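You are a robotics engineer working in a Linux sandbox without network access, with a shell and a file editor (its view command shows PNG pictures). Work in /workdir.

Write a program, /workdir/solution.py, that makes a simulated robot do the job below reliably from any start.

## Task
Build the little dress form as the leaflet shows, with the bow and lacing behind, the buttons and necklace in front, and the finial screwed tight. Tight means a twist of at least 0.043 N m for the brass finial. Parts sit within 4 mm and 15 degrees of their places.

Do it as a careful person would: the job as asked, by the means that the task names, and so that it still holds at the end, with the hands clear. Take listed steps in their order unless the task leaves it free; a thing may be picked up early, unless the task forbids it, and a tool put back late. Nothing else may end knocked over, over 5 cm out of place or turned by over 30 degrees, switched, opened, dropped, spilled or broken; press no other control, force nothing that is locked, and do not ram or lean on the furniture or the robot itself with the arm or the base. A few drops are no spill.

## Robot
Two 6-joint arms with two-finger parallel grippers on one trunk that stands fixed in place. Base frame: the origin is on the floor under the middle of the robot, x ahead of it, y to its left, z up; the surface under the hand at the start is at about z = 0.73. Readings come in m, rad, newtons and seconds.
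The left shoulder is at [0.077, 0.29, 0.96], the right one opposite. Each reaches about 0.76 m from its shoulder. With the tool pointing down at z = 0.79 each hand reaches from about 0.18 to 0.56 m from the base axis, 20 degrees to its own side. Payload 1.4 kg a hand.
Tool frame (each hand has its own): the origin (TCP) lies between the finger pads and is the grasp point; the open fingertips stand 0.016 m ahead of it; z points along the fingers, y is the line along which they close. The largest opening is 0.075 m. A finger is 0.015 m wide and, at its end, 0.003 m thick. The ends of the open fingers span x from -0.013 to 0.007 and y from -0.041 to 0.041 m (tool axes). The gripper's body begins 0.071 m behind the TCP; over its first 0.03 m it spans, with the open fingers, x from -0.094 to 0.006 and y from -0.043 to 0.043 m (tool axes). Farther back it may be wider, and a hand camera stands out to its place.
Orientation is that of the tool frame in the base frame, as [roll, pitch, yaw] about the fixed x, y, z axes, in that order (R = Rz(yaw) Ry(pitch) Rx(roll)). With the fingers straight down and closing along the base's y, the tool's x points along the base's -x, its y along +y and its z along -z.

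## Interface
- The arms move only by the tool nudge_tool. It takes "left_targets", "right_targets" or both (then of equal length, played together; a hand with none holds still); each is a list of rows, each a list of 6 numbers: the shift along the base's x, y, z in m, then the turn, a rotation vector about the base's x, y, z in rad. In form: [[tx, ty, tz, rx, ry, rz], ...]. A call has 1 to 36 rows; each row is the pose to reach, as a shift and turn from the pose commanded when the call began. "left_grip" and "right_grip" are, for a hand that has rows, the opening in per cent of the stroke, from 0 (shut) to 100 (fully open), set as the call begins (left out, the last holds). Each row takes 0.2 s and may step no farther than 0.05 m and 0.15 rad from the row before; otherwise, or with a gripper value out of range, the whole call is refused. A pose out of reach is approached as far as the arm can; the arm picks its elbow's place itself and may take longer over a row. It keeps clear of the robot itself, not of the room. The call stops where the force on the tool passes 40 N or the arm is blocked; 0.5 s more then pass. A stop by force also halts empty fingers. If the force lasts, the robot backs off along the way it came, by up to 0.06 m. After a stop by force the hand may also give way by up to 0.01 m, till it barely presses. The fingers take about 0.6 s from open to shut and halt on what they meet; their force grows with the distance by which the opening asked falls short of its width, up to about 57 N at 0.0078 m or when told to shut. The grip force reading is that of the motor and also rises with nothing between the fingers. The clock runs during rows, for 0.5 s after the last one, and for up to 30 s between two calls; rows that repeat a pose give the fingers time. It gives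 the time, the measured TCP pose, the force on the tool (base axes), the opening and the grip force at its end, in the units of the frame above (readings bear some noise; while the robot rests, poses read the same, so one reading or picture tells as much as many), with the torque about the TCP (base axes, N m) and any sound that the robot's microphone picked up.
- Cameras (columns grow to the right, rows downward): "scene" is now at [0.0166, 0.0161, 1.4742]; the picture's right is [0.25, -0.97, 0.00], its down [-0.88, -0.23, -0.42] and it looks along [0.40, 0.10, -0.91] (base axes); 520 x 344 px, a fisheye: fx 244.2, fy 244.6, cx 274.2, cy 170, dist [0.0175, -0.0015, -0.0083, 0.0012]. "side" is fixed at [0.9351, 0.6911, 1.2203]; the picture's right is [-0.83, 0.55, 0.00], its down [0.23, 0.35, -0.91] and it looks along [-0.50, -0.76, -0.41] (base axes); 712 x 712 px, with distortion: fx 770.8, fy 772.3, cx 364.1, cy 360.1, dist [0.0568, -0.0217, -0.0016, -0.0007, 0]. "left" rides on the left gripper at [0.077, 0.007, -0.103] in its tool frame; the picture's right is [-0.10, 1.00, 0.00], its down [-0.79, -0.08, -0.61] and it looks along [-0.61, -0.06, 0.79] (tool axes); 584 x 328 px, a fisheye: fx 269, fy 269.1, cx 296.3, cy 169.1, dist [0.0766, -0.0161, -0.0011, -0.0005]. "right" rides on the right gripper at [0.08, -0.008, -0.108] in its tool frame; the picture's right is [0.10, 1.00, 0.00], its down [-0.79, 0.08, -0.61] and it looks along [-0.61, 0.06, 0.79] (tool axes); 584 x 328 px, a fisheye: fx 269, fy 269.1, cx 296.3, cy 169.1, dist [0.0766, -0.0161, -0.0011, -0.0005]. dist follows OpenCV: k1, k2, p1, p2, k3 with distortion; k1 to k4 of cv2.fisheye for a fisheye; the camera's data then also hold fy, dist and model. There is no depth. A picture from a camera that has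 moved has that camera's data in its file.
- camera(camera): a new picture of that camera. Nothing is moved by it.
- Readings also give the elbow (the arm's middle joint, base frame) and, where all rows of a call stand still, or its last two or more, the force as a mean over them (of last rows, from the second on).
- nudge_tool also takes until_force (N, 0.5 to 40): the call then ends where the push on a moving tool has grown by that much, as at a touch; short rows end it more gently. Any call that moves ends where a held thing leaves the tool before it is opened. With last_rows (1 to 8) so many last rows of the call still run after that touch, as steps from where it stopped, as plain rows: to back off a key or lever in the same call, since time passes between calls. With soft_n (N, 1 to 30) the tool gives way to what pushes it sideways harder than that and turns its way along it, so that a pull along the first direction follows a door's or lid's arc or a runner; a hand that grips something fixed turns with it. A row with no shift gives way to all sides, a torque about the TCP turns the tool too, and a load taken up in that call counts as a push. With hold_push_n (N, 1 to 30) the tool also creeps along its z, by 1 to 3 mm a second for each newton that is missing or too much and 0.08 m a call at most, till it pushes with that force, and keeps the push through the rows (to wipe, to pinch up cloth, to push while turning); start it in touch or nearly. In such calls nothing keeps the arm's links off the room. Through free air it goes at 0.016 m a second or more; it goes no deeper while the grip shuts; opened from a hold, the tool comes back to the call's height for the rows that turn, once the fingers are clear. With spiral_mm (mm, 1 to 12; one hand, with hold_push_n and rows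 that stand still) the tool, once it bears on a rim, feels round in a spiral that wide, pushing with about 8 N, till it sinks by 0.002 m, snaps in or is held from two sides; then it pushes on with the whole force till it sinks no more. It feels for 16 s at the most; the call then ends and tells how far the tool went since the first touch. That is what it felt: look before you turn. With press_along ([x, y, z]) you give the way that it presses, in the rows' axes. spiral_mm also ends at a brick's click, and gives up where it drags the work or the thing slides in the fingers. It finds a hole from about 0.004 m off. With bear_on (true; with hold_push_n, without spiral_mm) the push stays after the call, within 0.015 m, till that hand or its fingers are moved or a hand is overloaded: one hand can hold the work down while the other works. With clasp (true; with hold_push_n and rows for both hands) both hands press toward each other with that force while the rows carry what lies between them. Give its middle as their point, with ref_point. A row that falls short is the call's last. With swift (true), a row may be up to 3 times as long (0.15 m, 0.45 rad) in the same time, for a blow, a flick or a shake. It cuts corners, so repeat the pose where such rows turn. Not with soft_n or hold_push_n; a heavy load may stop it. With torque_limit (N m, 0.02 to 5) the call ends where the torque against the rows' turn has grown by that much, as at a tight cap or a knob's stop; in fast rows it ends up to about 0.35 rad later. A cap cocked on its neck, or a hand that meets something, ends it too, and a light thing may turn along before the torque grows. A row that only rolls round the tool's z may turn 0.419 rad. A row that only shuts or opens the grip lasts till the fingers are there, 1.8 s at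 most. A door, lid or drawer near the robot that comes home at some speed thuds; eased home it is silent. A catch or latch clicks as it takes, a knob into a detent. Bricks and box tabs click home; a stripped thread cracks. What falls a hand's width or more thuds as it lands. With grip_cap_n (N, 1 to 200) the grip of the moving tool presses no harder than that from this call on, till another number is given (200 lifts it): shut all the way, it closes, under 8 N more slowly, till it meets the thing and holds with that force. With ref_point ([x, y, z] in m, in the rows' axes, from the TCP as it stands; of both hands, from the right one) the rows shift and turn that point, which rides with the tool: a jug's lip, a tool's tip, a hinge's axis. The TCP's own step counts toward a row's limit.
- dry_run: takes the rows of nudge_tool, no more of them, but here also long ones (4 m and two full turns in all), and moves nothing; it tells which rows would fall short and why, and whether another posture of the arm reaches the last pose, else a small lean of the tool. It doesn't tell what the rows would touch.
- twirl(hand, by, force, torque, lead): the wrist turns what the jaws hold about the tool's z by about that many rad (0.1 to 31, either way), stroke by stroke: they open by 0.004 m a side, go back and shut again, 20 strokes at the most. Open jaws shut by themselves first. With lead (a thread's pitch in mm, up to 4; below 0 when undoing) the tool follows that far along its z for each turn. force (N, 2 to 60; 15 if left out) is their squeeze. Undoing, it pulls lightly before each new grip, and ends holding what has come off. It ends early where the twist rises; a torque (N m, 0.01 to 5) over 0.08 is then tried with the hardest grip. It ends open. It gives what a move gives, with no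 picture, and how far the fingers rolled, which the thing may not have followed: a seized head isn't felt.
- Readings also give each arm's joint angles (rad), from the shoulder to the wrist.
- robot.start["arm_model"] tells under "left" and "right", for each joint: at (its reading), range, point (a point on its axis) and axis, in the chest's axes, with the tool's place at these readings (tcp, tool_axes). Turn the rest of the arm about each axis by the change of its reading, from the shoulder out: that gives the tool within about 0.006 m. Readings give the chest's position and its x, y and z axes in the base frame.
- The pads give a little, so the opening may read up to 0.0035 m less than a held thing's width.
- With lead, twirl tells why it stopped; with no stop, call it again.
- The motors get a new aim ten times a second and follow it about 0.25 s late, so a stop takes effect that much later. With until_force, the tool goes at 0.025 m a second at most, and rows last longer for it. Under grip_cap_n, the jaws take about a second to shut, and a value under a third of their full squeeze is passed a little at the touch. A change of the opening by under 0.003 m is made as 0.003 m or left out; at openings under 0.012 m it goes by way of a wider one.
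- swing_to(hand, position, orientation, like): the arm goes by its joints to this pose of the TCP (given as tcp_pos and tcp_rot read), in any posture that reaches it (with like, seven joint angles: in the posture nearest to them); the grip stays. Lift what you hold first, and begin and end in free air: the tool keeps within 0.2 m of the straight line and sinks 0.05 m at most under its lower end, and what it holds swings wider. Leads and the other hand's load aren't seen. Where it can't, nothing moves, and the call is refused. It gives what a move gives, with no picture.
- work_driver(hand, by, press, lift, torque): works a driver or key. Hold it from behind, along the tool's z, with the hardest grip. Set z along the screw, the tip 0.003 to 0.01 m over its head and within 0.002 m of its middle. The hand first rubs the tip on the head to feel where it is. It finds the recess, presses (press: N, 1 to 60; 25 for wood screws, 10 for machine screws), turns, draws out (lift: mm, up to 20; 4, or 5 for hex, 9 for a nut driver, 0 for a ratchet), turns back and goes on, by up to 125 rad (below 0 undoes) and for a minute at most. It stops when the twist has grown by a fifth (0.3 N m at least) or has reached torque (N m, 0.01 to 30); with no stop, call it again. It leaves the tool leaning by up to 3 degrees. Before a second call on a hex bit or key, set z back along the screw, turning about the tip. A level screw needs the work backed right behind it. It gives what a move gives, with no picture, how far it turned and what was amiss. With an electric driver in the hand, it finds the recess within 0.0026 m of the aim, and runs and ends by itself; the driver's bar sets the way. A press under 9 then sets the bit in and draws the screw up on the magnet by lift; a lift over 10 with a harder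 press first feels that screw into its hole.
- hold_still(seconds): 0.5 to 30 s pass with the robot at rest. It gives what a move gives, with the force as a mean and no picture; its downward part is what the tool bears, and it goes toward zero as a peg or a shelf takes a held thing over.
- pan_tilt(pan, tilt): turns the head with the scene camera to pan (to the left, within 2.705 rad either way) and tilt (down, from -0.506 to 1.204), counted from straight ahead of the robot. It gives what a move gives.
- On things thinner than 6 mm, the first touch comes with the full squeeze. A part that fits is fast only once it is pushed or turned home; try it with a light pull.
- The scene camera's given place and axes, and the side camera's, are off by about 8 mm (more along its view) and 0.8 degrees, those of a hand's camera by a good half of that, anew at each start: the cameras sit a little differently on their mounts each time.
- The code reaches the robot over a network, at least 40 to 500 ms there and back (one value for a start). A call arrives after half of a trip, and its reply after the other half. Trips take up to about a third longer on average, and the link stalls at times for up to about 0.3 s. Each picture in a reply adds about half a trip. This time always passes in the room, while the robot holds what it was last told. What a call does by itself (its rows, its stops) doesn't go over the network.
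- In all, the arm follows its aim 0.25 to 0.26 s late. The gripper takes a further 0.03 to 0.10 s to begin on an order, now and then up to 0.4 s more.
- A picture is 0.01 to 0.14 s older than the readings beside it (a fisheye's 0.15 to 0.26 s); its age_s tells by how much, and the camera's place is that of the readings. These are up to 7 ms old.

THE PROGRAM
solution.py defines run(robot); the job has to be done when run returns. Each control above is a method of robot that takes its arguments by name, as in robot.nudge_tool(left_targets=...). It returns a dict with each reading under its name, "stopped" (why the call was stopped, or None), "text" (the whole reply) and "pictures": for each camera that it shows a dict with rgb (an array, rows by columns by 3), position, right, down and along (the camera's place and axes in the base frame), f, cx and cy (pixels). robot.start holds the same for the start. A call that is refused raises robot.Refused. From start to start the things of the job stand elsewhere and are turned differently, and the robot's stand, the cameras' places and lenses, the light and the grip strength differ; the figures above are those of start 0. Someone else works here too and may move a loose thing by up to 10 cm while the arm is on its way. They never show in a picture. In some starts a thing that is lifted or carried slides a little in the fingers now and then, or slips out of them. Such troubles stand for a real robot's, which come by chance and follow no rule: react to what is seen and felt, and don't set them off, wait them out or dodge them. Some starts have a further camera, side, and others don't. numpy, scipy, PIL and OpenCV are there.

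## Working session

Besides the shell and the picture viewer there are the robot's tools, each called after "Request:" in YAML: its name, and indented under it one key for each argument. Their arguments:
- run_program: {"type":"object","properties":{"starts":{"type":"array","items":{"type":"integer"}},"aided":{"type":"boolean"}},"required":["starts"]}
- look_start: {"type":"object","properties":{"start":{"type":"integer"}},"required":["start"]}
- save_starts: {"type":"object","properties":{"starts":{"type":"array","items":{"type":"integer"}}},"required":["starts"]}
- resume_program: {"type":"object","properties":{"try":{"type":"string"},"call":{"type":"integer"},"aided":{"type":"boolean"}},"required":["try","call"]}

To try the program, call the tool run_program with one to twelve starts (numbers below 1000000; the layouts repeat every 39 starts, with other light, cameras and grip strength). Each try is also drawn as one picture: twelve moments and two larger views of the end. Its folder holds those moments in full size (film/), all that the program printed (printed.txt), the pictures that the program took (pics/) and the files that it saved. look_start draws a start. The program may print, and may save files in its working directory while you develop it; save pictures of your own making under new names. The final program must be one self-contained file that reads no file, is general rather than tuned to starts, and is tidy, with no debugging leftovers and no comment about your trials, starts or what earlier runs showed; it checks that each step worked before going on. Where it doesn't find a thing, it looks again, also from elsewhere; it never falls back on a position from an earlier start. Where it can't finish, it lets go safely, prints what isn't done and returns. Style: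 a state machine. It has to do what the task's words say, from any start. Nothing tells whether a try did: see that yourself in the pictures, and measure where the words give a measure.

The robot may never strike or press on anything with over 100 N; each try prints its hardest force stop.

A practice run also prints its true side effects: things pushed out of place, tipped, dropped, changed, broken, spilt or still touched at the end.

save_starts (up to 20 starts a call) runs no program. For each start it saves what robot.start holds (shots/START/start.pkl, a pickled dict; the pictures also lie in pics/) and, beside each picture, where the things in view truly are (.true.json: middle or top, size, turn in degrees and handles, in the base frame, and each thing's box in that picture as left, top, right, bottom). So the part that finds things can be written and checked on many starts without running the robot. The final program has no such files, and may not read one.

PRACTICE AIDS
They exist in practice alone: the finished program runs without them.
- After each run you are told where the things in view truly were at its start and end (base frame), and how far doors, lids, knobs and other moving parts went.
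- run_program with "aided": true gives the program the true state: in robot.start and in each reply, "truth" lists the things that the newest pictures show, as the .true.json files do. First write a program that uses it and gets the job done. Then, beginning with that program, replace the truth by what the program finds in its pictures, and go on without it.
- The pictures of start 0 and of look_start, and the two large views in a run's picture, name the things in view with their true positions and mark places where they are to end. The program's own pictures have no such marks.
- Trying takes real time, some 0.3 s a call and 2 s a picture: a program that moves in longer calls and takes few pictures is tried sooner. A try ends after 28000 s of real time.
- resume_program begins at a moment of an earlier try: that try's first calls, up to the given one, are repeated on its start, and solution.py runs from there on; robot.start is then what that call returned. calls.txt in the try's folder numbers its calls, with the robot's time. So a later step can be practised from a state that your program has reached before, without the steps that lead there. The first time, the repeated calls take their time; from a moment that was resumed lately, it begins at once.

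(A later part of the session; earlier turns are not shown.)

```bash
cd /workdir; cat src/70_rig.py src/75_views.py src/60_room.py
```

```text
# ---------------------------------------------------------------------------------------
# The robot's controls, in terms of true poses.
# ---------------------------------------------------------------------------------------

class Setback(Exception):
    """A step didn't come out as it should."""


ROWS_A_CALL = 36
PARKED = {hand: inverse(side, shift([0.22, 0.4 * side, 1.02]) @ tool_turn(0.35 * side, 0.2))
          for hand, side in SIDE.items()}


def paced(side, path, speeds):
    """The rows of a path whose steps may be taken at these speeds (m a row), eased in and out."""
    tools = forward(side, path).tool
    marks = carry(tools, np.array([(0, 0, 0.016), (0.09, 0, -0.11), (-0.06, 0, -0.17)]))
    went, turned = length(np.diff(marks, axis=0)).max(-1), length(gap(tools[:-1], tools[1:])[:, 3:])
    along = np.cumsum(went) - went / 2
    ends = np.minimum(along, went.sum() - along)
    speeds = np.minimum(speeds, np.sqrt(0.02 * (ends + MM)))
    speeds = np.sqrt(np.min(speeds**2 + 0.02 * abs(along[:, None] - along), 1))
    time = np.r_[0, np.cumsum(np.maximum(went / speeds, turned / 0.13) + 1e-9)]
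    ticks = np.linspace(0, time[-1], 2 + int(time[-1]))[1:]
    return np.stack([np.interp(ticks, time, angles) for angles in path.T], -1)


def sense_after(sense, steps):
    """On which side of their play the joints lie after each of some steps."""
    senses = []
    for step in steps:
        sense = np.clip(sense + step / 0.004, -1, 1)
        senses.append(sense)
    return np.array(senses)


class Rig:
    def __init__(self, robot):
        self.robot, self.belief, self.reading = robot, Belief(), robot.start
        self.aims, self.blank, self.random = {}, {}, np.random.default_rng(0)
        for hand, side in SIDE.items():
            posture = Posture(self.angles(hand), np.zeros(6), self.width(hand))
            self.belief.move_arm(hand, posture)
            self.aims[hand] = forward(side, posture.q).tool
        for hand in SIDE:
            self.blank[hand] = View(hand, robot.start["pictures"][hand], self.belief.posture)
            self.blank[hand].aim(self.belief)

    def angles(self, hand):
        return np.array(self.reading[f"{hand}_joint angles"])[JOINTS_READ]

    def width(self, hand):
        return self.reading[f"{hand}_width"]

    def holds(self, hand):
        return self.width(hand) > 4.5 * MM and self.reading[f"{hand}_finger_force"] > 12

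    def picture(self, source):
        picture = self.robot.camera(camera=source)["pictures"][source]
        if source not in SIDE:
            axes = np.stack([picture[key] for key in ("right", "down", "along")], -1)
            self.belief.put("scene camera", pose(rot(rotvec(axes)), picture["position"]),
                            sigmas(8, 12, 0.8, 0.8))
        return View(source, picture, self.belief.posture)

    def look(self, hand, skip=()):
        """Takes a picture and corrects the belief by it."""
        view = self.picture(hand)
        view.seen = track(self.belief, view, skip)
        return view

    def command(self, hand, tools, opening=None, trail=None):
        """One call that takes the tool, as the robot reckons it, through some poses."""
        orders = {f"{hand}_targets": gap(self.aims[hand], tools).tolist()}
        if opening is not None:
            orders[f"{hand}_grip"] = float(np.clip(100 * opening / STROKE, 0, 100))
        try:
            self.reading = self.robot.nudge_tool(**orders)
        except self.robot.Refused as refusal:
            raise Setback(f"a move was refused: {refusal}") from refusal
        for each, before in list(self.belief.posture.items()):
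            q = self.angles(each)
            steps = [q - before.q]
            if each == hand and trail is not None and len(trail) > 3 and not self.reading["stopped"]:
                steps = np.diff(np.vstack([before.q, trail]), axis=0) + (q - trail[-1]) / len(trail)
            self.belief.move_arm(each, Posture(q, sense_after(before.sense, steps)[-1], self.width(each)))
        self.aims[hand] = tools[-1]
        if self.reading["stopped"]:
            self.aims[hand] = forward(SIDE[hand], self.angles(hand)).tool
            raise Setback(f"the {hand} arm stopped: {self.reading['stopped']}")

    def make_up(self, hand, share):
        """Lets the next move make up for a share of what the arm has stayed behind its aim."""
        now = forward(SIDE[hand], self.angles(hand)).tool
        self.aims[hand] = nudged(self.aims[hand], share * gap(self.aims[hand], now))

    def follow(self, hand, path, speeds, opening=None, rest=1):
        """Moves an arm along true joint angles, from where it is, and lets it come to rest."""
        side, now = SIDE[hand], self.belief.posture[hand]
        rows = paced(side, path, np.broadcast_to(speeds, len(path))[1:])
        senses = sense_after(now.sense, np.diff(np.vstack([path[0], rows]), axis=0))
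        read = rows - self.belief.joint_error(hand, rows, senses, abs(rows - path[0]))
        read = np.vstack([read] + [read[-1:]] * rest)
        for part in np.array_split(read, -(-len(read) // ROWS_A_CALL)):
            self.command(hand, forward(side, part).tool, opening, part)

    def travel(self, hand, goal, opening=None, margin=TRAVEL_GAP):
        """Takes an arm to these joint angles on a free way, with the other one out of it."""
        width = max(self.width(hand), opening or 0)
        room = Room(self.belief, hand, width)
        path = room.path(goal, margin) if room.gaps(goal) > 0 else None
        if path is None and not self.is_parked(OTHER[hand]):
            self.park(OTHER[hand], make_way=False)
            room = Room(self.belief, hand, width)
            path = room.path(goal, margin)
        if path is None:
            raise Setback(f"the {hand} arm has no free way")
        self.follow(hand, path, np.clip(0.9 * room.gaps(path), 0.008, 0.045), opening)
        self.make_up(hand, 0.5)

    def glide(self, hand, *tools, speed=0.008, opening=None, rest=1):
        """Moves the tool in straight lines through some true poses."""
        corners = [self.belief.place(hand), *tools]
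        line = np.concatenate([tool_line(a, b) for a, b in zip(corners, corners[1:])])
        path = np.vstack([self.belief.joints(hand), self.belief.solve(hand, line)])
        if not np.all(joint_room(path) > -0.05):
            raise Setback(f"the {hand} arm can't reach")
        self.make_up(hand, 0.9 * np.exp(-len(line) / 6))
        self.follow(hand, path, speed, opening, rest)

    def grip(self, hand, opening):
        self.command(hand, self.aims[hand][None], opening)

    def is_parked(self, hand):
        return abs(self.belief.joints(hand) - PARKED[hand]).max() < 0.15

    def park(self, hand, make_way=True):
        if self.is_parked(hand):
            return
        if make_way or Room(self.belief, hand).path(PARKED[hand]) is not None:
            self.travel(hand, PARKED[hand])


# ---------------------------------------------------------------------------------------
# Where to look from.
# ---------------------------------------------------------------------------------------

def work_top(belief, cell, rim=0.04):
    """Points on the board and round it that the robot's chest doesn't cover."""
    x, y = grid(*[np.arange(-half - rim, half + rim, cell) for half in BOARD_HALF])
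    points = carry(belief.place("board"), np.c_[x, y, 0 * x][y < LEAFLET_FOOT[0]])
    return points[box_gap(points[:, :2], CHEST_MIDDLE[:2], CHEST_HALF[:2]) > 0.01]


def sight(belief, blank, tools, points):
    """How sharply the camera at each tool pose sees each point: 1 from 0.25 m, 0 if not at all."""
    frames = tools @ belief.value[blank.camera]
    rays = frames[:, None, :3, 3] - points
    shown = blank.shows(blank.lens.pixels(carry(invert(frames), points)))
    return shown * np.minimum(0.25 / length(rays), 1.3) ** 2, unit(rays)


def free_hands(belief):
    return [hand for hand in SIDE if not belief.held(hand)]


def survey_views(rig, points, count):
    """Hands and joint angles from which the points are seen well, each of them several times."""
    belief, options = rig.belief, {}
    for hand, blank in rig.blank.items():
        bearing, reach, z, swing, tilt = rig.random.uniform(
            (-1.3, 0.18, 0.88, -1.3, -0.35), (1.3, 0.6, 1.0, 1.3, 0.8), (1500, 5)).T
        tools = (shift(arm_base(SIDE[hand]) * (1, 1, 0)) @ spin(bearing) @ shift(np.c_[reach, 0 * z, z])
                 @ tool_turn(swing, tilt))
        q, gaps = Room(belief, hand, STROKE, other=False).fits(tools, 0.2)
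        sharpness, rays = sight(belief, blank, tools[gaps > 0.05], points)
        options[hand] = q[gaps > 0.05], sharpness * np.clip(2.5 * rays[..., 2] - 0.9, 0, 1)
    seen, chosen = np.zeros(len(points)), []
    for hand in (list(SIDE) * count)[:count]:
        q, worth = options[hand]
        gains = (np.exp(-seen / 1.2) - np.exp(-(seen + worth) / 1.2)).sum(1)
        for earlier_hand, earlier in chosen:
            if earlier_hand == hand:
                gains *= np.minimum(length(q - earlier) / 0.9, 1)
        if gains.any():
            chosen.append((hand, q[np.argmax(gains)]))
            seen += worth[np.argmax(gains)]
    return sorted(chosen, key=lambda view: (view[0], view[1][0]))


def survey(rig, points, count):
    """Pictures of the points from several places."""
    views = []
    for hand, q in survey_views(rig, points, count):
        rig.park(OTHER[hand])
        rig.travel(hand, q, STROKE, margin=0.03)
        views.append(rig.picture(hand))
    return views


def watch(rig, hand, points, liking, keep_off=()):
    """Brings a free hand's camera to where it sees all points, from a side that is liked.

    liking rates the directions from the points to the camera; keep_off are joint angles that
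    the other arm is going to take.  Tells whether there is such a place.
    """
    belief, blank, middle = rig.belief, rig.blank[hand], points.mean(0)
    swing, tilt, roll, distance, column, row = rig.random.uniform(
        (-1.7, -0.2, -0.6, 0.14, 0.2, 0.1), (1.7, 1.9, 0.6, 0.32, 0.8, 0.6), (6000, 6)).T
    turns = tool_turn(np.arctan2(*(middle - arm_base(SIDE[hand]))[1::-1]) + swing, tilt) @ spin(roll)
    ahead = distance[:, None] * blank.lens.rays(np.c_[column, row] * blank.lens.size)
    tools = shift(middle - carry(turns @ belief.value[blank.camera], ahead[:, None])[:, 0]) @ turns
    tools[0] = belief.place(hand)
    sharpness, rays = sight(belief, blank, tools, points)
    worth = sharpness.min(1) * liking(rays.mean(1)) * np.r_[1.4, np.ones(len(tools) - 1)]
    room = Room(belief, hand, STROKE)
    room.balls = np.vstack([room.balls] + [placed_balls(belief, OTHER[hand], q) for q in keep_off])
    screens = np.vstack([room.balls] + [moved_balls(belief.place(name), PART_BALLS[name])
                                        for name in belief.parts() if belief.parent[name] == "board"
                                        and name != "foot"])
    for chosen in np.array_split(np.argsort(-worth), 12):
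        for i, q, free in zip(chosen, *room.fits(tools[chosen], 0.15)):
            eye = carry(tools[i], belief.value[blank.camera][:3, 3])
            if worth[i] > 0.05 and free > 0.025 and not behind_balls(points, eye, screens).any():
                if i == 0 or room.path(q) is not None:
                    rig.travel(hand, q, STROKE)
                    return True
    return False


# ---------------------------------------------------------------------------------------
# The room, as far as a moving hand has to keep clear of it, and paths through it.
# ---------------------------------------------------------------------------------------

LEAFLET_HALF, LEAFLET_FOOT, LEAFLET_TOP = 0.28, np.array([0.17, -0.009]), np.array([0.3, 0.26])
PART_TOP = 0.047
CLOSE_WORK = 4 * MM
TRAVEL_GAP = 14 * MM
STACK_PADDING = 6 * MM
WORK_JOINT_ROOM = 0.08
JOINT_REACH = np.array([0.45, 0.45, 0.45, 0.3, 0.22, 0.12])


def distance_chart(shape):
    """The distance from a part, by height (from -0.1 m) and radius, in cells of half a mm."""
    z, r = np.mgrid[-200:300, :340] * 0.5 * MM
    radius = np.interp(z, shape.rows[:, 0], shape.rows[:, 1:3].max(1) + abs(shape.rows[:, 3]) / 2)
    points = shape.edges[:, :3]
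    corners = np.c_[length(points[:, :2]), points[:, 2]][points[:, 2] <= shape.body_height]
    filled = ((r <= radius) & (z >= 0) & (z <= shape.rows[-1, 0])).astype(np.uint8)
    if WIRE in shape.edges[:, 12]:
        hull = cv2.convexHull((np.vstack([corners, corners * (0, 1)]) / (0.5 * MM) + (0, 200)).astype(np.int32))
        cv2.fillConvexPoly(filled, hull, 1)
    outside, inside = (ndimage.distance_transform_edt(mask) for mask in (1 - filled, filled))
    return ((outside - inside) * 0.5 * MM).astype(np.float32)


def part_balls(name):
    """Balls that fill a part, in its own frame."""
    height, radius = HEIGHT[name], RADIUS[name]
    size = min(radius, height / 2) + 2 * MM
    ring = radius - size + 3 * MM
    angle = np.linspace(0, 2 * np.pi, 1 + int(2 * np.pi * ring / size), endpoint=False)
    levels = [height / 2] if 2 * size > height else [size - 3 * MM, height - size + 3 * MM]
    return np.array([(r * np.cos(a), r * np.sin(a), z, size) for z in levels
                     for r, a in [(0, 0)] + [(ring, a) for a in angle if ring > 4 * MM]])


CHARTS = {name: distance_chart(SHAPES[name]) for name in ORDER}
PART_BALLS = {name: part_balls(name) for name in ORDER}


def moved_balls(frame, balls):
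    return np.c_[carry(frame, balls[:, :3]), balls[:, 3]]


def box_gap(points, middle, half):
    beyond = abs(points - middle) - half
    return length(beyond.clip(0)) + beyond.max(-1).clip(None, 0)


def part_gap(name, frame, points):
    local = carry(invert(frame), points)
    return sample(CHARTS[name], np.stack([length(local[..., :2]), local[..., 2] + 0.1], -1) / (0.5 * MM))


def ball_gap(points, balls):
    squares = dot(points, points)[..., None] - 2 * points @ balls[:, :3].T + dot(balls[:, :3], balls[:, :3])
    return (np.sqrt(squares.clip(0)) - balls[:, 3]).min(-1)


class Room:
    """The obstacles of one arm.

    Its fingers and its load may come CLOSE_WORK nearer to the board and to the parts named in
    close; other built parts get a wider berth.  As long as a part is missing, an empty hand
    keeps above all that could be that part.
    """

    def __init__(self, belief, hand, width=None, close=(), without=(), other=True):
        self.belief, self.hand, self.close = belief, hand, close
        self.to_board = invert(belief.place("board"))
        self.riders = hand_balls(belief.posture[hand].width if width is None else width)
        held = belief.held(hand)
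        if held and held not in without:
            self.riders = np.vstack([self.riders, moved_balls(belief.value[held], PART_BALLS[held])])
        self.frames = {name: belief.place(name) for name in belief.parts()
                       if name != held and name not in without}
        self.floor = 0.0 if held or len(belief.parts()) == len(ORDER) else PART_TOP
        self.balls = placed_balls(belief, OTHER[hand]) if other else None

    def gaps(self, q):
        """How far the arm is from the nearest obstacle, for any stack of joint angles."""
        centres, radii = arm_balls(SIDE[self.hand], q, self.riders)
        centres = centres + self.belief.arm_shift(self.hand)
        allowed = np.zeros(len(radii))
        allowed[:2 * len(FINGER_BALLS)] = CLOSE_WORK
        allowed[2 * len(FINGER_BALLS) + len(HAND_BALLS):len(self.riders)] = 3 * CLOSE_WORK
        local = carry(self.to_board, centres)
        half = np.r_[BOARD_HALF, BOARD_THICKNESS]
        ground = np.minimum(local[..., 2] + BOARD_THICKNESS, box_gap(local, -BOARD_THICKNESS * UP, half))
        face = unit(LEAFLET_TOP - LEAFLET_FOOT)[::-1] * (-1, 1)
        leaflet = np.max([(local[..., 1:] - LEAFLET_FOOT) @ face, abs(local[..., 0]) - LEAFLET_HALF,
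                          local[..., 2] - LEAFLET_TOP[1]], 0)
        gaps = [ground - self.floor + allowed, leaflet, box_gap(centres, CHEST_MIDDLE, CHEST_HALF),
                length(centres[..., :2]) - 0.09]
        if self.balls is not None:
            gaps.append(ball_gap(centres, self.balls) - 0.015)
        for name, frame in self.frames.items():
            padding = STACK_PADDING if self.belief.parent[name] in ORDER else 0.0
            gaps.append(part_gap(name, frame, centres) + (allowed if name in self.close else -padding))
        return (np.min(gaps, 0) - radii).min(-1)

    def joint_room(self, q):
        return joint_room(q - self.belief.value[self.hand][:6])

    def fits(self, tools, joint_margin):
        """The joint angles for each tool pose, and its gap to the obstacles (-1 out of reach)."""
        q = self.belief.solve(self.hand, tools)
        gaps, reached = np.full(q.shape[:-1], -1.0), self.joint_room(q) > joint_margin
        if reached.any():
            gaps[reached] = np.concatenate([self.gaps(part) for part in np.array_split(
                q[reached], 1 + reached.sum() // 300)])
        return q, gaps

    def path(self, goal, margin=TRAVEL_GAP):
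        """Joint angles at close steps on a short free way to the goal, or None."""
        start = self.belief.joints(self.hand)
        ends = np.array([start, goal])
        end_gaps = self.gaps(ends)

        def free(q):
            away = length((q[:, None] - ends) * JOINT_REACH)
            return self.gaps(q) > np.minimum((end_gaps - 1 * MM + 0.1 * away).min(-1), margin)

        nodes = np.vstack([ends, self._waypoints(ends)])
        nodes = nodes[np.r_[True, True, free(nodes[2:])]]
        costs = length((nodes[:, None] - nodes) * JOINT_REACH) + 0.02
        checked = set()
        for _ in range(400):
            before = csgraph.dijkstra(costs, indices=1, return_predecessors=True)[1]
            route = [0]
            while route[-1] > 1 or len(route) == 1:
                route.append(before[route[-1]])
            if route[-1] < 0:
                break
            for a, b in zip(route, route[1:]):
                if (a, b) not in checked and not free(joint_line(nodes[a], nodes[b], 0.012)).all():
                    costs[a, b] = costs[b, a] = 0
                    break
                checked.add((a, b))
            else:
                legs = [joint_line(nodes[a], nodes[b], 0.004) for a, b in zip(route, route[1:])]
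                return np.vstack([start] + legs)
        return None

    def _waypoints(self, ends):
        tools = shift(self.belief.arm_shift(self.hand)) @ forward(SIDE[self.hand], ends).tool
        raised = [shift(rise * UP) @ tools @ shift(-back * UP)
                  for rise, back in ((0.03, 0), (0.07, 0), (0.03, 0.05), (0.1, 0.06), (0, 0.1))]
        random = np.random.default_rng(0)
        between = ends[0] + random.random((90, 1)) * (ends[1] - ends[0])
        between += random.random((90, 1)) * (0.35 * random.normal(size=(90, 6)) - [0, 0.55, 0.1, -0.2, 0, 0])
        nodes = np.vstack([self.belief.solve(self.hand, np.concatenate(raised)), between])
        return nodes[self.joint_room(nodes) > WORK_JOINT_ROOM]


def joint_line(start, end, step):
    count = 1 + int(length((end - start) * JOINT_REACH) / step)
    return start + np.arange(1, count + 1)[:, None] / count * (end - start)


def tool_line(start, end, step=2 * MM):
    """Poses at close steps from one to the other, the first left out."""
    change = gap(start, end)
    count = 1 + int(max(length(change[:3]), 0.15 * length(change[3:])) / step)
    return nudged(start, np.arange(1, count + 1)[:, None] / count * change)
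```

```bash
cd /workdir; cat src/80_plans.py src/88_finial.py
```

```text
# ---------------------------------------------------------------------------------------
# Grasps, and the choice of a move.
# ---------------------------------------------------------------------------------------

GRIP_POINT = np.array([0.0, 0.0, 11.5 * MM])
LIFT = 0.04
WORK_GAP = 4.5 * MM
ROUND = ("neck", "finial")
ROUND_STEP = 15 * DEG
# At what height a part's body is gripped, and its width there, in mm.
BODY_GRIPS = {"column": (17, 26), "hip": (10, 57), "corset": (12, 36), "bust": (20, 56),
              "neck": (11, 22.5), "finial": (8.5, 17.5)}
# Over how many round steps the hand has to be able to turn a part at its seat.
SWEEP_STEPS = {"neck": 7, "finial": 8}
EASY_ENOUGH = 0.12
# The fingers may meet a peg this much askew, at the cost of that share of ease.
SKEWS = {way * skew * DEG: share for skew, share in ((0, 1.0), (10, 0.3), (20, 0.1), (30, 0.04))
         for way in (-1, 1)}
# The tilts of a hand that grasps from above; the flattest ones reach farthest.
TILTS = np.r_[-60:50:5, 50:66:1.5, 70] * DEG

# A way to hold a part: the turns about its axis that make no odds, and tool poses in its frame.
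Hold = namedtuple("Hold", "name width opening turns grasps")
Move = namedtuple("Move", "ease hold hand turn grasp spot")


def turns_by(step):
    return spin(np.arange(0, 2 * np.pi - 0.01, step))


def hold_on(name, width, step, grasps):
    opening = min(width + (12 if name == "finial" else 19) * MM, STROKE)
    grasps, balls = grasps @ shift(-GRIP_POINT), hand_balls(opening)
    clear = (part_gap(name, np.eye(4), carry(grasps, balls[:, :3])) - balls[:, 3]).min(-1) > 0.5 * MM
    return Hold(name, width, opening, turns_by(2 * np.pi if name in FACED else step), grasps[clear])


def standing_hold(name):
    """From above, by the peg, or by the body of a part that has none."""
    headings, tilts = grid(np.arange(4 if name in FACED else 1) * np.pi / 2, TILTS)
    tools = tool_turn(headings, tilts)
    if name in ROUND:
        height, width = MM * np.array(BODY_GRIPS[name])
        return hold_on(name, width, ROUND_STEP, shift(height * UP + 3 * MM * tools[:, :3, 2] * (1, 1, 0)) @ tools)
    by_tips = shift(np.outer(np.interp(tilts, [52 * DEG, 56 * DEG], [0, -2 * MM]), UP))
    return hold_on(name, 2 * PEG[0] * MM, np.pi / 2, shift((HEIGHT[name] + 8.6 * MM) * UP) @ tools @ by_tips)


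def lying_hold(name):
    """Across the body, so that the hand can stand the part up; a finial also by its ends."""
    height, width = MM * np.array(BODY_GRIPS[name])
    tools = tool_turn(*grid([-np.pi / 2, np.pi / 2] if name in FACED else [0.0], np.arange(-120, 121, 7.5) * DEG))
    grasps = shift(height * UP) @ tools @ shift(4 * MM * (name in FACED) * UP)
    if name == "finial":
        by_ends = shift(HEIGHT[name] / 2 * UP) @ spin(np.array([-0.5, 0.5]) * np.pi, (1, 0, 0))
        grasps = np.concatenate([grasps, shift(4 * MM * UP) @ grasps[abs(grasps[:, 2, 2]) < 0.5], by_ends])
    return hold_on(name, width, ROUND_STEP, grasps)


STANDING = {name: standing_hold(name) for name in ORDER}
LYING = {name: lying_hold(name) for name in BODY_GRIPS}


def is_by_peg(hold):
    return hold is STANDING[hold.name] and hold.name not in ROUND


def below(name):
    return ORDER[ORDER.index(name) - 1]


def work_room(belief, hand, hold):
    close = [below(hold.name)] if hold.name in ROUND else []
    return Room(belief, hand, hold.opening, close, without=[hold.name], other=False)


def ease_of(room, tools):
    """From 0 (not at all) to 1: how well an arm can work at each tool pose and straight above it."""
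    q, gaps = room.fits(tools, WORK_JOINT_ROOM)
    ease, free = np.zeros(gaps.shape), gaps > WORK_GAP
    tools = tools[free]
    q_above, gaps_above = room.fits(shift(LIFT * UP) @ tools, WORK_JOINT_ROOM)
    joints = np.minimum(room.joint_room(q[free]), room.joint_room(q_above))
    tilt = np.arctan2(-tools[:, 2, 0], -tools[:, 2, 2])
    ease[free] = ((joints / 0.35).clip(0, 1) * ((gaps_above - WORK_GAP) / 0.02).clip(0, 1)
                  / (1 + ((tilt - 0.5) / 0.8) ** 2 + (tools[:, 2, 1] / 0.3) ** 2))
    return ease


def grasp_ease(belief, hand, hold, frames, wanted=True, sweep=1):
    """The ease of each wanted grasp on a part in each pose, and the turn that gives it."""
    wanted = np.broadcast_to(wanted, len(hold.grasps))
    table = np.zeros(frames.shape[:-2] + (len(hold.turns), len(wanted)))
    tools = frames[..., None, None, :, :] @ hold.turns[:, None] @ hold.grasps[wanted]
    table[..., wanted] = ease_of(work_room(belief, hand, hold), tools)
    table = ndimage.minimum_filter1d(table, sweep, axis=-2, mode="wrap")
    return table.max(-2), hold.turns[table.argmax(-2)]


def pick_ease(belief, hand, hold):
    """Like grasp_ease, for a part where it is now; a loose peg turns to fit the fingers."""
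    skews = SKEWS if is_by_peg(hold) else {0: 1.0}
    askew = spin(np.array(list(skews), float))
    ease, turns = grasp_ease(belief, hand, hold, belief.place(hold.name) @ askew)
    ease = ease * np.array(list(skews.values()))[:, None]
    best = ease.argmax(0)
    return ease.max(0), askew[best] @ turns[best, np.arange(len(best))]


def is_built(belief, name):
    return name in belief.value and belief.root(name) == "foot"


def built(belief):
    return [name for name in ORDER if is_built(belief, name)]


def seat_of(belief, name):
    """Where a part belongs: upright on the one below it, turned like that one and the foot."""
    under = belief.place(below(name))
    yaw = yaw_of(under) + np.clip(wrap(yaw_of(belief.place("foot")) - yaw_of(under)), -2 * DEG, 2 * DEG)
    return shift(carry(under, HEIGHT[below(name)] * UP)) @ spin(yaw)


def built_up_to(belief, name):
    """A copy of the belief in which it is this part's turn."""
    future = belief.copy()
    for each in ORDER[len(built(belief)):ORDER.index(name)]:
        future.put(each, shift(HEIGHT[below(each)] * UP), np.zeros(6), below(each))
    return future


def seat_ease(future, hand, name):
    return grasp_ease(future, hand, STANDING[name], seat_of(future, name), sweep=SWEEP_STEPS.get(name, 1))[0]


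def way_out(belief, name):
    """The level shift that a part on the board needs before it can be lifted past the built hoops."""
    away = (carry(belief.place(name), HEIGHT[name] / 2 * UP) - belief.place("foot")[:3, 3]) * (1, 1, 0)
    if not is_built(belief, "large hoop") or belief.value[name][2, 3] > PART_TOP:
        return np.zeros(3)
    return unit(away) * max(RADIUS["large hoop"] + RADIUS[name] + 8 * MM - length(away), 0.0)


def best_move(moves):
    move = max(moves, key=lambda each: each.ease, default=None)
    return move if move and move.ease > 0 else None


def direct_move(belief, name):
    """The best way to take a part straight to its seat when it is its turn, or None."""
    future, hold, moves = built_up_to(belief, name), STANDING[name], []
    if way_out(future, name).any() or is_lying(belief.value[name]) or belief.value[name][2, 3] > PART_TOP:
        return None
    for hand in SIDE:
        here, turns = pick_ease(future, hand, hold)
        ease = here * seat_ease(future, hand, name)
        best = ease.argmax()
        moves.append(Move(ease[best], hold, hand, turns[best], hold.grasps[best], None))
    return best_move(moves)


def free_spots(belief, name, count, random):
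    """Upright poses on the board, within reach and with room round them, turned at random."""
    half = BAIZE_HALF - RADIUS[name] - 5 * MM
    x, y, yaw = random.uniform(np.r_[-half, 0], np.r_[half, 2 * np.pi], (12 * count, 3)).T
    spots = belief.place("board") @ shift(np.c_[x, y, 0 * x]) @ spin(yaw)
    places = spots[:, :3, 3]
    free = np.min([length((places - arm_base(side))[:, :2]) for side in SIDE.values()], 0) < 0.62
    for other in belief.parts():
        if other != name:
            size = RADIUS["large hoop"] + 0.015 if other == "foot" else RADIUS[other]
            free &= length((places - belief.place(other)[:3, 3])[:, :2]) > size + RADIUS[name] + 0.02
    return spots[free][:count]


def leaning_poses(name):
    """Poses on the edge of its underside from which a part drops upright when it is let go."""
    depth = SHAPES[name].rows[0, 2]
    leans = np.arctan2(2 * depth, HEIGHT[name]) * np.array([-0.55, -0.28, 0, 0.28, 0.55])
    frames = spin(leans, (1, 0, 0))
    return shift(np.outer(-carry(frames, SHAPES[name].edges[:, :3])[..., 2].min(-1), UP)) @ frames


def onward_ease(belief, name, spots):
    """How easily a part could be taken to its seat from each of some spots."""
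    future, ease = built_up_to(belief, name), np.zeros(len(spots))
    for hand in SIDE:
        seat = seat_ease(future, hand, name)
        there = grasp_ease(future, hand, STANDING[name], spots, seat > 0.5 * seat.max())[0]
        ease = np.maximum(ease, (there * seat).max(-1))
    return ease


def moves_to(belief, hold, spots):
    """For each spot, the best move that takes a part there."""
    moves = [[] for _ in spots]
    for hand in SIDE:
        here, turns = pick_ease(belief, hand, hold)
        there, spot_turns = grasp_ease(belief, hand, hold, spots, here > 0)
        ease = here * there
        for i, best in enumerate(ease.argmax(-1)):
            moves[i].append(Move(ease[i, best], hold, hand, turns[best], hold.grasps[best],
                                 spots[i] @ spot_turns[i, best]))
    return [max(pair, key=lambda move: move.ease) for pair in moves]


def staging_move(belief, name, random, detour=True):
    """The best way to put a part where it can be taken to its seat from, or else halfway there."""
    lying = is_lying(belief.place(name))
    hold = (LYING if lying else STANDING)[name]
    count = 100 if len(hold.turns) > 4 else 600
    spots = free_spots(belief, name, count * (1 + 2 * (lying and name in FACED)), random)
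    onward = onward_ease(belief, name, spots)
    spots, onward = spots[onward > 2 * EASY_ENOUGH], onward[onward > 2 * EASY_ENOUGH]
    if lying:
        spots = spots @ random.choice(leaning_poses(name), len(spots))
    move = best_move(each._replace(ease=each.ease * later)
                     for each, later in zip(moves_to(belief, hold, spots), onward))
    if move or not detour:
        return move
    spots = free_spots(belief, name, count, random)
    if lying:
        spots = spots @ random.choice(LYING_POSES[name], len(spots))
    for move in sorted(moves_to(belief, hold, spots), key=lambda each: -each.ease)[:6]:
        later = belief.copy()
        later.put(name, move.spot, np.zeros(6))
        if move.ease > 0 and staging_move(later, name, random, False):
            return move
    return None


def spot_aside(belief, hand, hold, unsure, random):
    """Where the hand can best put down its part, away from some places in doubt, or None."""
    name = hold.name
    spots = free_spots(belief, name, 400, random)
    worth = 0.1 + (onward_ease(belief, name, spots) if built(belief) else np.zeros(len(spots)))
    for place in unsure:
        worth *= (length(spots[:, :3, 3] - place) / (0.15 + RADIUS[name])).clip(0, 1) ** 8
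    if hold is not STANDING[name]:
        rests = np.concatenate([leaning_poses(name), LYING_POSES[name]])
        spots = spots @ random.choice(rests, len(spots)) @ random.choice(hold.turns, len(spots))
        worth = np.where(is_lying(spots), 0.02, worth)
    worth = worth * ease_of(work_room(belief, hand, hold), spots @ invert(belief.value[name]))
    return spots[worth.argmax()] if worth.any() else None


def next_move(belief, random):
    """Puts awkward parts right while the form is still low, and else fetches the next one."""
    for name in reversed(ORDER[len(built(belief)):]):
        direct = direct_move(belief, name)
        if not direct or direct.ease < EASY_ENOUGH:
            staged = staging_move(belief, name, random)
            if staged and not (direct and direct.ease > 0.7 * staged.ease):
                return staged
    return direct


# ---------------------------------------------------------------------------------------
# Screwing the finial on.  The form is a torsion spring: every square joint turns freely
# through its play and then gives in step with the twist, so its wind-up is the gauge.
# ---------------------------------------------------------------------------------------

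FINIAL = STANDING["finial"]
PITCH = 1 * MM
JOINTS = ORDER[1:-1]
# The wind-up of one joint: at the end of its play, under about 0.1 N m, and where the foot slips.
PLAY, TIGHT, SLIPPING = 5.5 * DEG, 9.0 * DEG, 12.0 * DEG
CAREFUL_TURN = 35 * DEG
# Ever smaller turns to and fro leave neighbouring joints at opposite ends of their play.
SETTLING_TURNS = PLAY * np.array([14, -10, 6, -2])
SETTLED_TWIST = PLAY * np.array([-1, 1, 1, -1, -1, 1, 1, -1])


class Sweep:
    """An arc on which a tilted hand goes round the finial; angle 0 is its anticlockwise end."""

    def __init__(self, rig, hand=None):
        """Plans the easiest arc, or the one that begins where this hand holds the finial."""
        self.rig, self.belief = rig, rig.belief
        belief, steps = rig.belief, SWEEP_STEPS["finial"]
        self.span = (steps - 1) * ROUND_STEP
        if hand:
            self.hand = hand
            self.grasp = invert(shift(belief.place("finial")[:3, 3])) @ belief.place(hand)
            return
        options = []
        for hand in SIDE:
            grasps = FINIAL.turns[:, None] @ FINIAL.grasps
            ease = ease_of(work_room(belief, hand, FINIAL), self.axis(False) @ grasps)
            ease = np.min([np.roll(ease, k, 0) for k in range(steps)], 0)
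            options.append((ease.max(), hand, grasps.reshape(-1, 4, 4)[ease.argmax()]))
        ease, self.hand, self.grasp = max(options, key=lambda option: option[0])
        if ease == 0:
            raise Setback("the finial is out of reach")

    def axis(self, straight=True):
        """Where the finial is, or a little nearer to where the form would stand straight."""
        place = self.belief.place("finial")[:3, 3]
        toward = (self.belief.place("foot")[:3, 3] - place) * (1, 1, 0)
        return shift(place + straight * toward.clip(-1.5 * MM, 1.5 * MM))

    def tool(self, angle, straight=True):
        return self.axis(straight) @ spin(angle) @ self.grasp

    def arc(self, start, end, straight=True):
        return self.tool(np.linspace(start, end, 2 + int(abs(end - start) / (6 * DEG)))[1:], straight)

    def watch(self):
        """Brings the other hand to where it sees the form from the side and is clear of the arc."""
        axis = np.outer([0.02, 0.12, 0.21], UP)
        rim = RADIUS["foot"] * turns_by(np.pi / 2)[:, :3, 0] + 0.005 * UP
        clear_of = self.belief.solve(self.hand, self.tool(np.linspace(0, -self.span, 5)))

        def liking(rays):
            return (1 + (rays @ self.tool(0.0)[:3, 1]) ** 2) / (1 + ((rays[:, 2] - 0.35) / 0.3) ** 2)

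        if not any(watch(self.rig, OTHER[self.hand], carry(self.belief.place("foot"), points), liking, clear_of)
                   for points in (np.vstack([axis, rim]), axis)):
            raise Setback("there is no place to watch the form from")

    def hover(self, angle):
        """Brings the open hand from anywhere to above the finial, and the other one to watch."""
        rig, hand = self.rig, self.hand
        above = raised(self.tool(angle), LIFT)
        if length(miss_of(self.belief, hand, above)) > 0.01:
            make_way(rig, hand, self.tool(angle))
        rig.travel(hand, self.belief.solve(hand, above), FINIAL.opening)
        self.watch()

    def come(self, angle):
        self.hover(angle)
        for height in (0.016, 0.0):
            look_at(self.rig, "finial", list(SIDE))
            self.rig.glide(self.hand, raised(self.tool(angle, False), height))

    def take(self, angle):
        rig, hand = self.rig, self.hand
        for _ in range(3):
            look_at(rig, "finial", [hand])
            if length(miss_of(self.belief, hand, self.tool(angle, False))) < 1.3 * MM:
                break
            rig.glide(hand, self.tool(angle, False), speed=0.003)
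        close_on(rig, hand, FINIAL)

    def turn(self, *angles):
        """Turns the held finial through some angles, the first being the present one."""
        self.rig.glide(self.hand, *np.concatenate([self.arc(*pair) for pair in zip(angles, angles[1:])]),
                       speed=0.04)
        loosen_form(self.belief, 1.5)
        if not self.rig.holds(self.hand):
            raise Setback("the finial slipped out of the fingers")

    def let_go(self):
        let_go(self.rig, self.hand, FINIAL)
        release_form(self.belief)

    def go_back(self, angle):
        self.rig.glide(self.hand, *self.arc(angle, 0.0, False), speed=0.04)

    def leave(self):
        self.rig.glide(self.hand, raised(self.belief.place(self.hand), LIFT))


def assume_twist(belief, twist):
    for name, turned in zip(JOINTS, np.broadcast_to(twist, len(JOINTS))):
        joint = belief.value[name] @ spin(turned - yaw_of(belief.value[name]))
        belief.fade(name, joint, np.array([1, 1, 1, 1, 1, 0]))


def tape_turn(belief, view, name):
    """By how much a hoop is turned from where it is believed, and how clearly that shows.

    In any light its eight tapes are of one colour, while the rings cross what lies beside them.
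    """
    outer, inner, low, high, width = MM * np.array(CAGES[name][2])
    up, across = grid(np.linspace(0.05, 0.9, 16), width * np.array([-0.8, -0.25, 0.25, 0.8]))
    turns = np.arange(-22.5, 22.5, 0.5) * DEG
    view.aim(belief)
    tapes = belief.place(name) @ spin(turns[:, None] + np.arange(8) * np.pi / 4)
    points = carry(tapes, np.c_[outer + up * (inner - outer), across, low + up * (high - low)])
    pixels = view.pixels(points).reshape(len(turns), 8, 16, 4, 2)
    logs = np.log(sample(view.image, pixels) + 15)
    unlike = np.log(length(logs - logs[:, :, :, 1:3].mean((2, 3), keepdims=True)).mean(2) + 0.08)
    plainer = unlike[..., ::3].mean(-1) - unlike[..., 1:3].mean(-1)
    facing = dot(tapes[..., :3, 0], unit(view.frame[:3, 3] - points.mean(-2)))
    weights = (facing - 0.3).clip(0) * view.shows(pixels).all((-1, -2))
    scores = (plainer * weights).sum(1) / (weights.sum(1) + 0.1)
    best = turns[scores.argmax()]
    return best, scores.max() - scores[abs(wrap(turns - best, np.pi / 4)) > 5 * DEG].max()


def read_twist(rig, hand):
    """How far each joint of the form is turned, found from the foot up; None if that is unclear."""
    belief, clear = rig.belief, 0
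    view = rig.look(hand, skip=ORDER)
    fit_edges(belief, view, ["foot", "column"])
    for name in JOINTS[1:-1]:
        turn, clearness = tape_turn(belief, view, name) if name in CAGES else (0.0, 0.0)
        clear += clearness > 0.7
        belief.value[name] = belief.value[name] @ spin(turn * (clearness > 0.7))
        belief.loosen_turn(name, 1.5 * DEG if clearness > 0.7 else 2.5 * DEG)
        fit_edges(belief, view, [name])
    fit_edges(belief, view, ["neck", "finial"])
    twist = np.array([yaw_of(belief.value[name]) for name in JOINTS])
    lowest = twist[:2].sum()
    twist[:2] = np.clip(lowest / 2, -SLIPPING, SLIPPING)
    belief.value["foot"] = belief.value["foot"] @ spin(lowest - twist[:2].sum())
    for name, turned in zip(JOINTS[:2], twist):
        belief.value[name] = belief.value[name] @ spin(turned - yaw_of(belief.value[name]))
    return twist if clear > 1 else None


def wind_up(twist):
    """The clockwise turn of one joint, from those up to the top hoop, which show best."""
    return -np.average(twist[:4], weights=(1, 1, 2, 2))


def start_thread(rig, hand):
    """Sets the held finial on the stud and gives it a first turn."""
    belief = rig.belief
    line_up(rig, hand)
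    lower(rig, hand, THREAD_LENGTH - 0.7 * MM)
    sweep = Sweep(rig, hand)
    put_on_stud(belief, THREAD_LENGTH)
    sweep.watch()
    return sweep


def thread_left(belief):
    return belief.value["finial"][2, 3] - HEIGHT["neck"]


def stroke(sweep, careful):
    """One clockwise stroke of the held finial, which is then let go; tells if it is tight."""
    rig, belief, eye = sweep.rig, sweep.belief, OTHER[sweep.hand]
    angle, wound, clear = 0.0, PLAY, True
    while angle > -sweep.span + 3 * DEG and wound < TIGHT and clear:
        step = min(CAREFUL_TURN, (TIGHT + 0.8 * DEG - wound) * len(JOINTS) * 1.2) if careful else sweep.span
        step = min(step, sweep.span + angle)
        sunk = min(PITCH * step / (2 * np.pi), max(thread_left(belief), 0))
        belief.value["finial"] = raised(belief.value["finial"], -sunk)
        sweep.turn(angle, angle - step)
        angle -= step
        if careful:
            assume_twist(belief, -wound)
            twist = read_twist(rig, eye)
            clear = twist is not None
            wound = wind_up(twist) if clear else wound + step / len(JOINTS)
    if wound > PLAY + 0.5 * DEG:
        back = min((wound - PLAY) * len(JOINTS), -angle)
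        sweep.turn(angle, angle + back)
        angle += back
    sweep.let_go()
    belief.loosen("finial", sigmas(0, 0.15, 0, 0))
    sweep.go_back(angle)
    assume_twist(belief, -PLAY)
    read_twist(rig, eye)
    if not clear:
        raise Setback("the hoops can't be made out")
    return wound >= TIGHT


def settle(sweep, twist):
    """Takes the twist and the bend out of the form, by its finial."""
    angles = np.r_[0, np.cumsum(SETTLING_TURNS)] - PLAY * len(JOINTS)
    angles = np.r_[twist, angles] if twist > angles[0] + 10 * DEG else angles
    angles = angles - (angles.max() + angles.min() + sweep.span) / 2
    sweep.come(angles[0])
    sweep.take(angles[0])
    sweep.turn(*angles)
    assume_twist(sweep.belief, SETTLED_TWIST)
    sweep.let_go()
    sweep.leave()


def faults_of(belief, farthest):
    """What is still amiss with the form, in words."""
    faults, foot = [], belief.place("foot")
    for name in ORDER[1:]:
        frame = belief.place(name)
        turn = wrap(yaw_of(frame) - yaw_of(foot))
        if length((frame - foot)[:2, 3]) > farthest or lean_of(frame) > 8 * DEG:
            faults.append(f"the {name} is out of line")
        if name not in ROUND and abs(turn) > 10 * DEG:
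            faults.append(f"the {name} is turned by {turn / DEG:.0f} degrees")
    return faults
```

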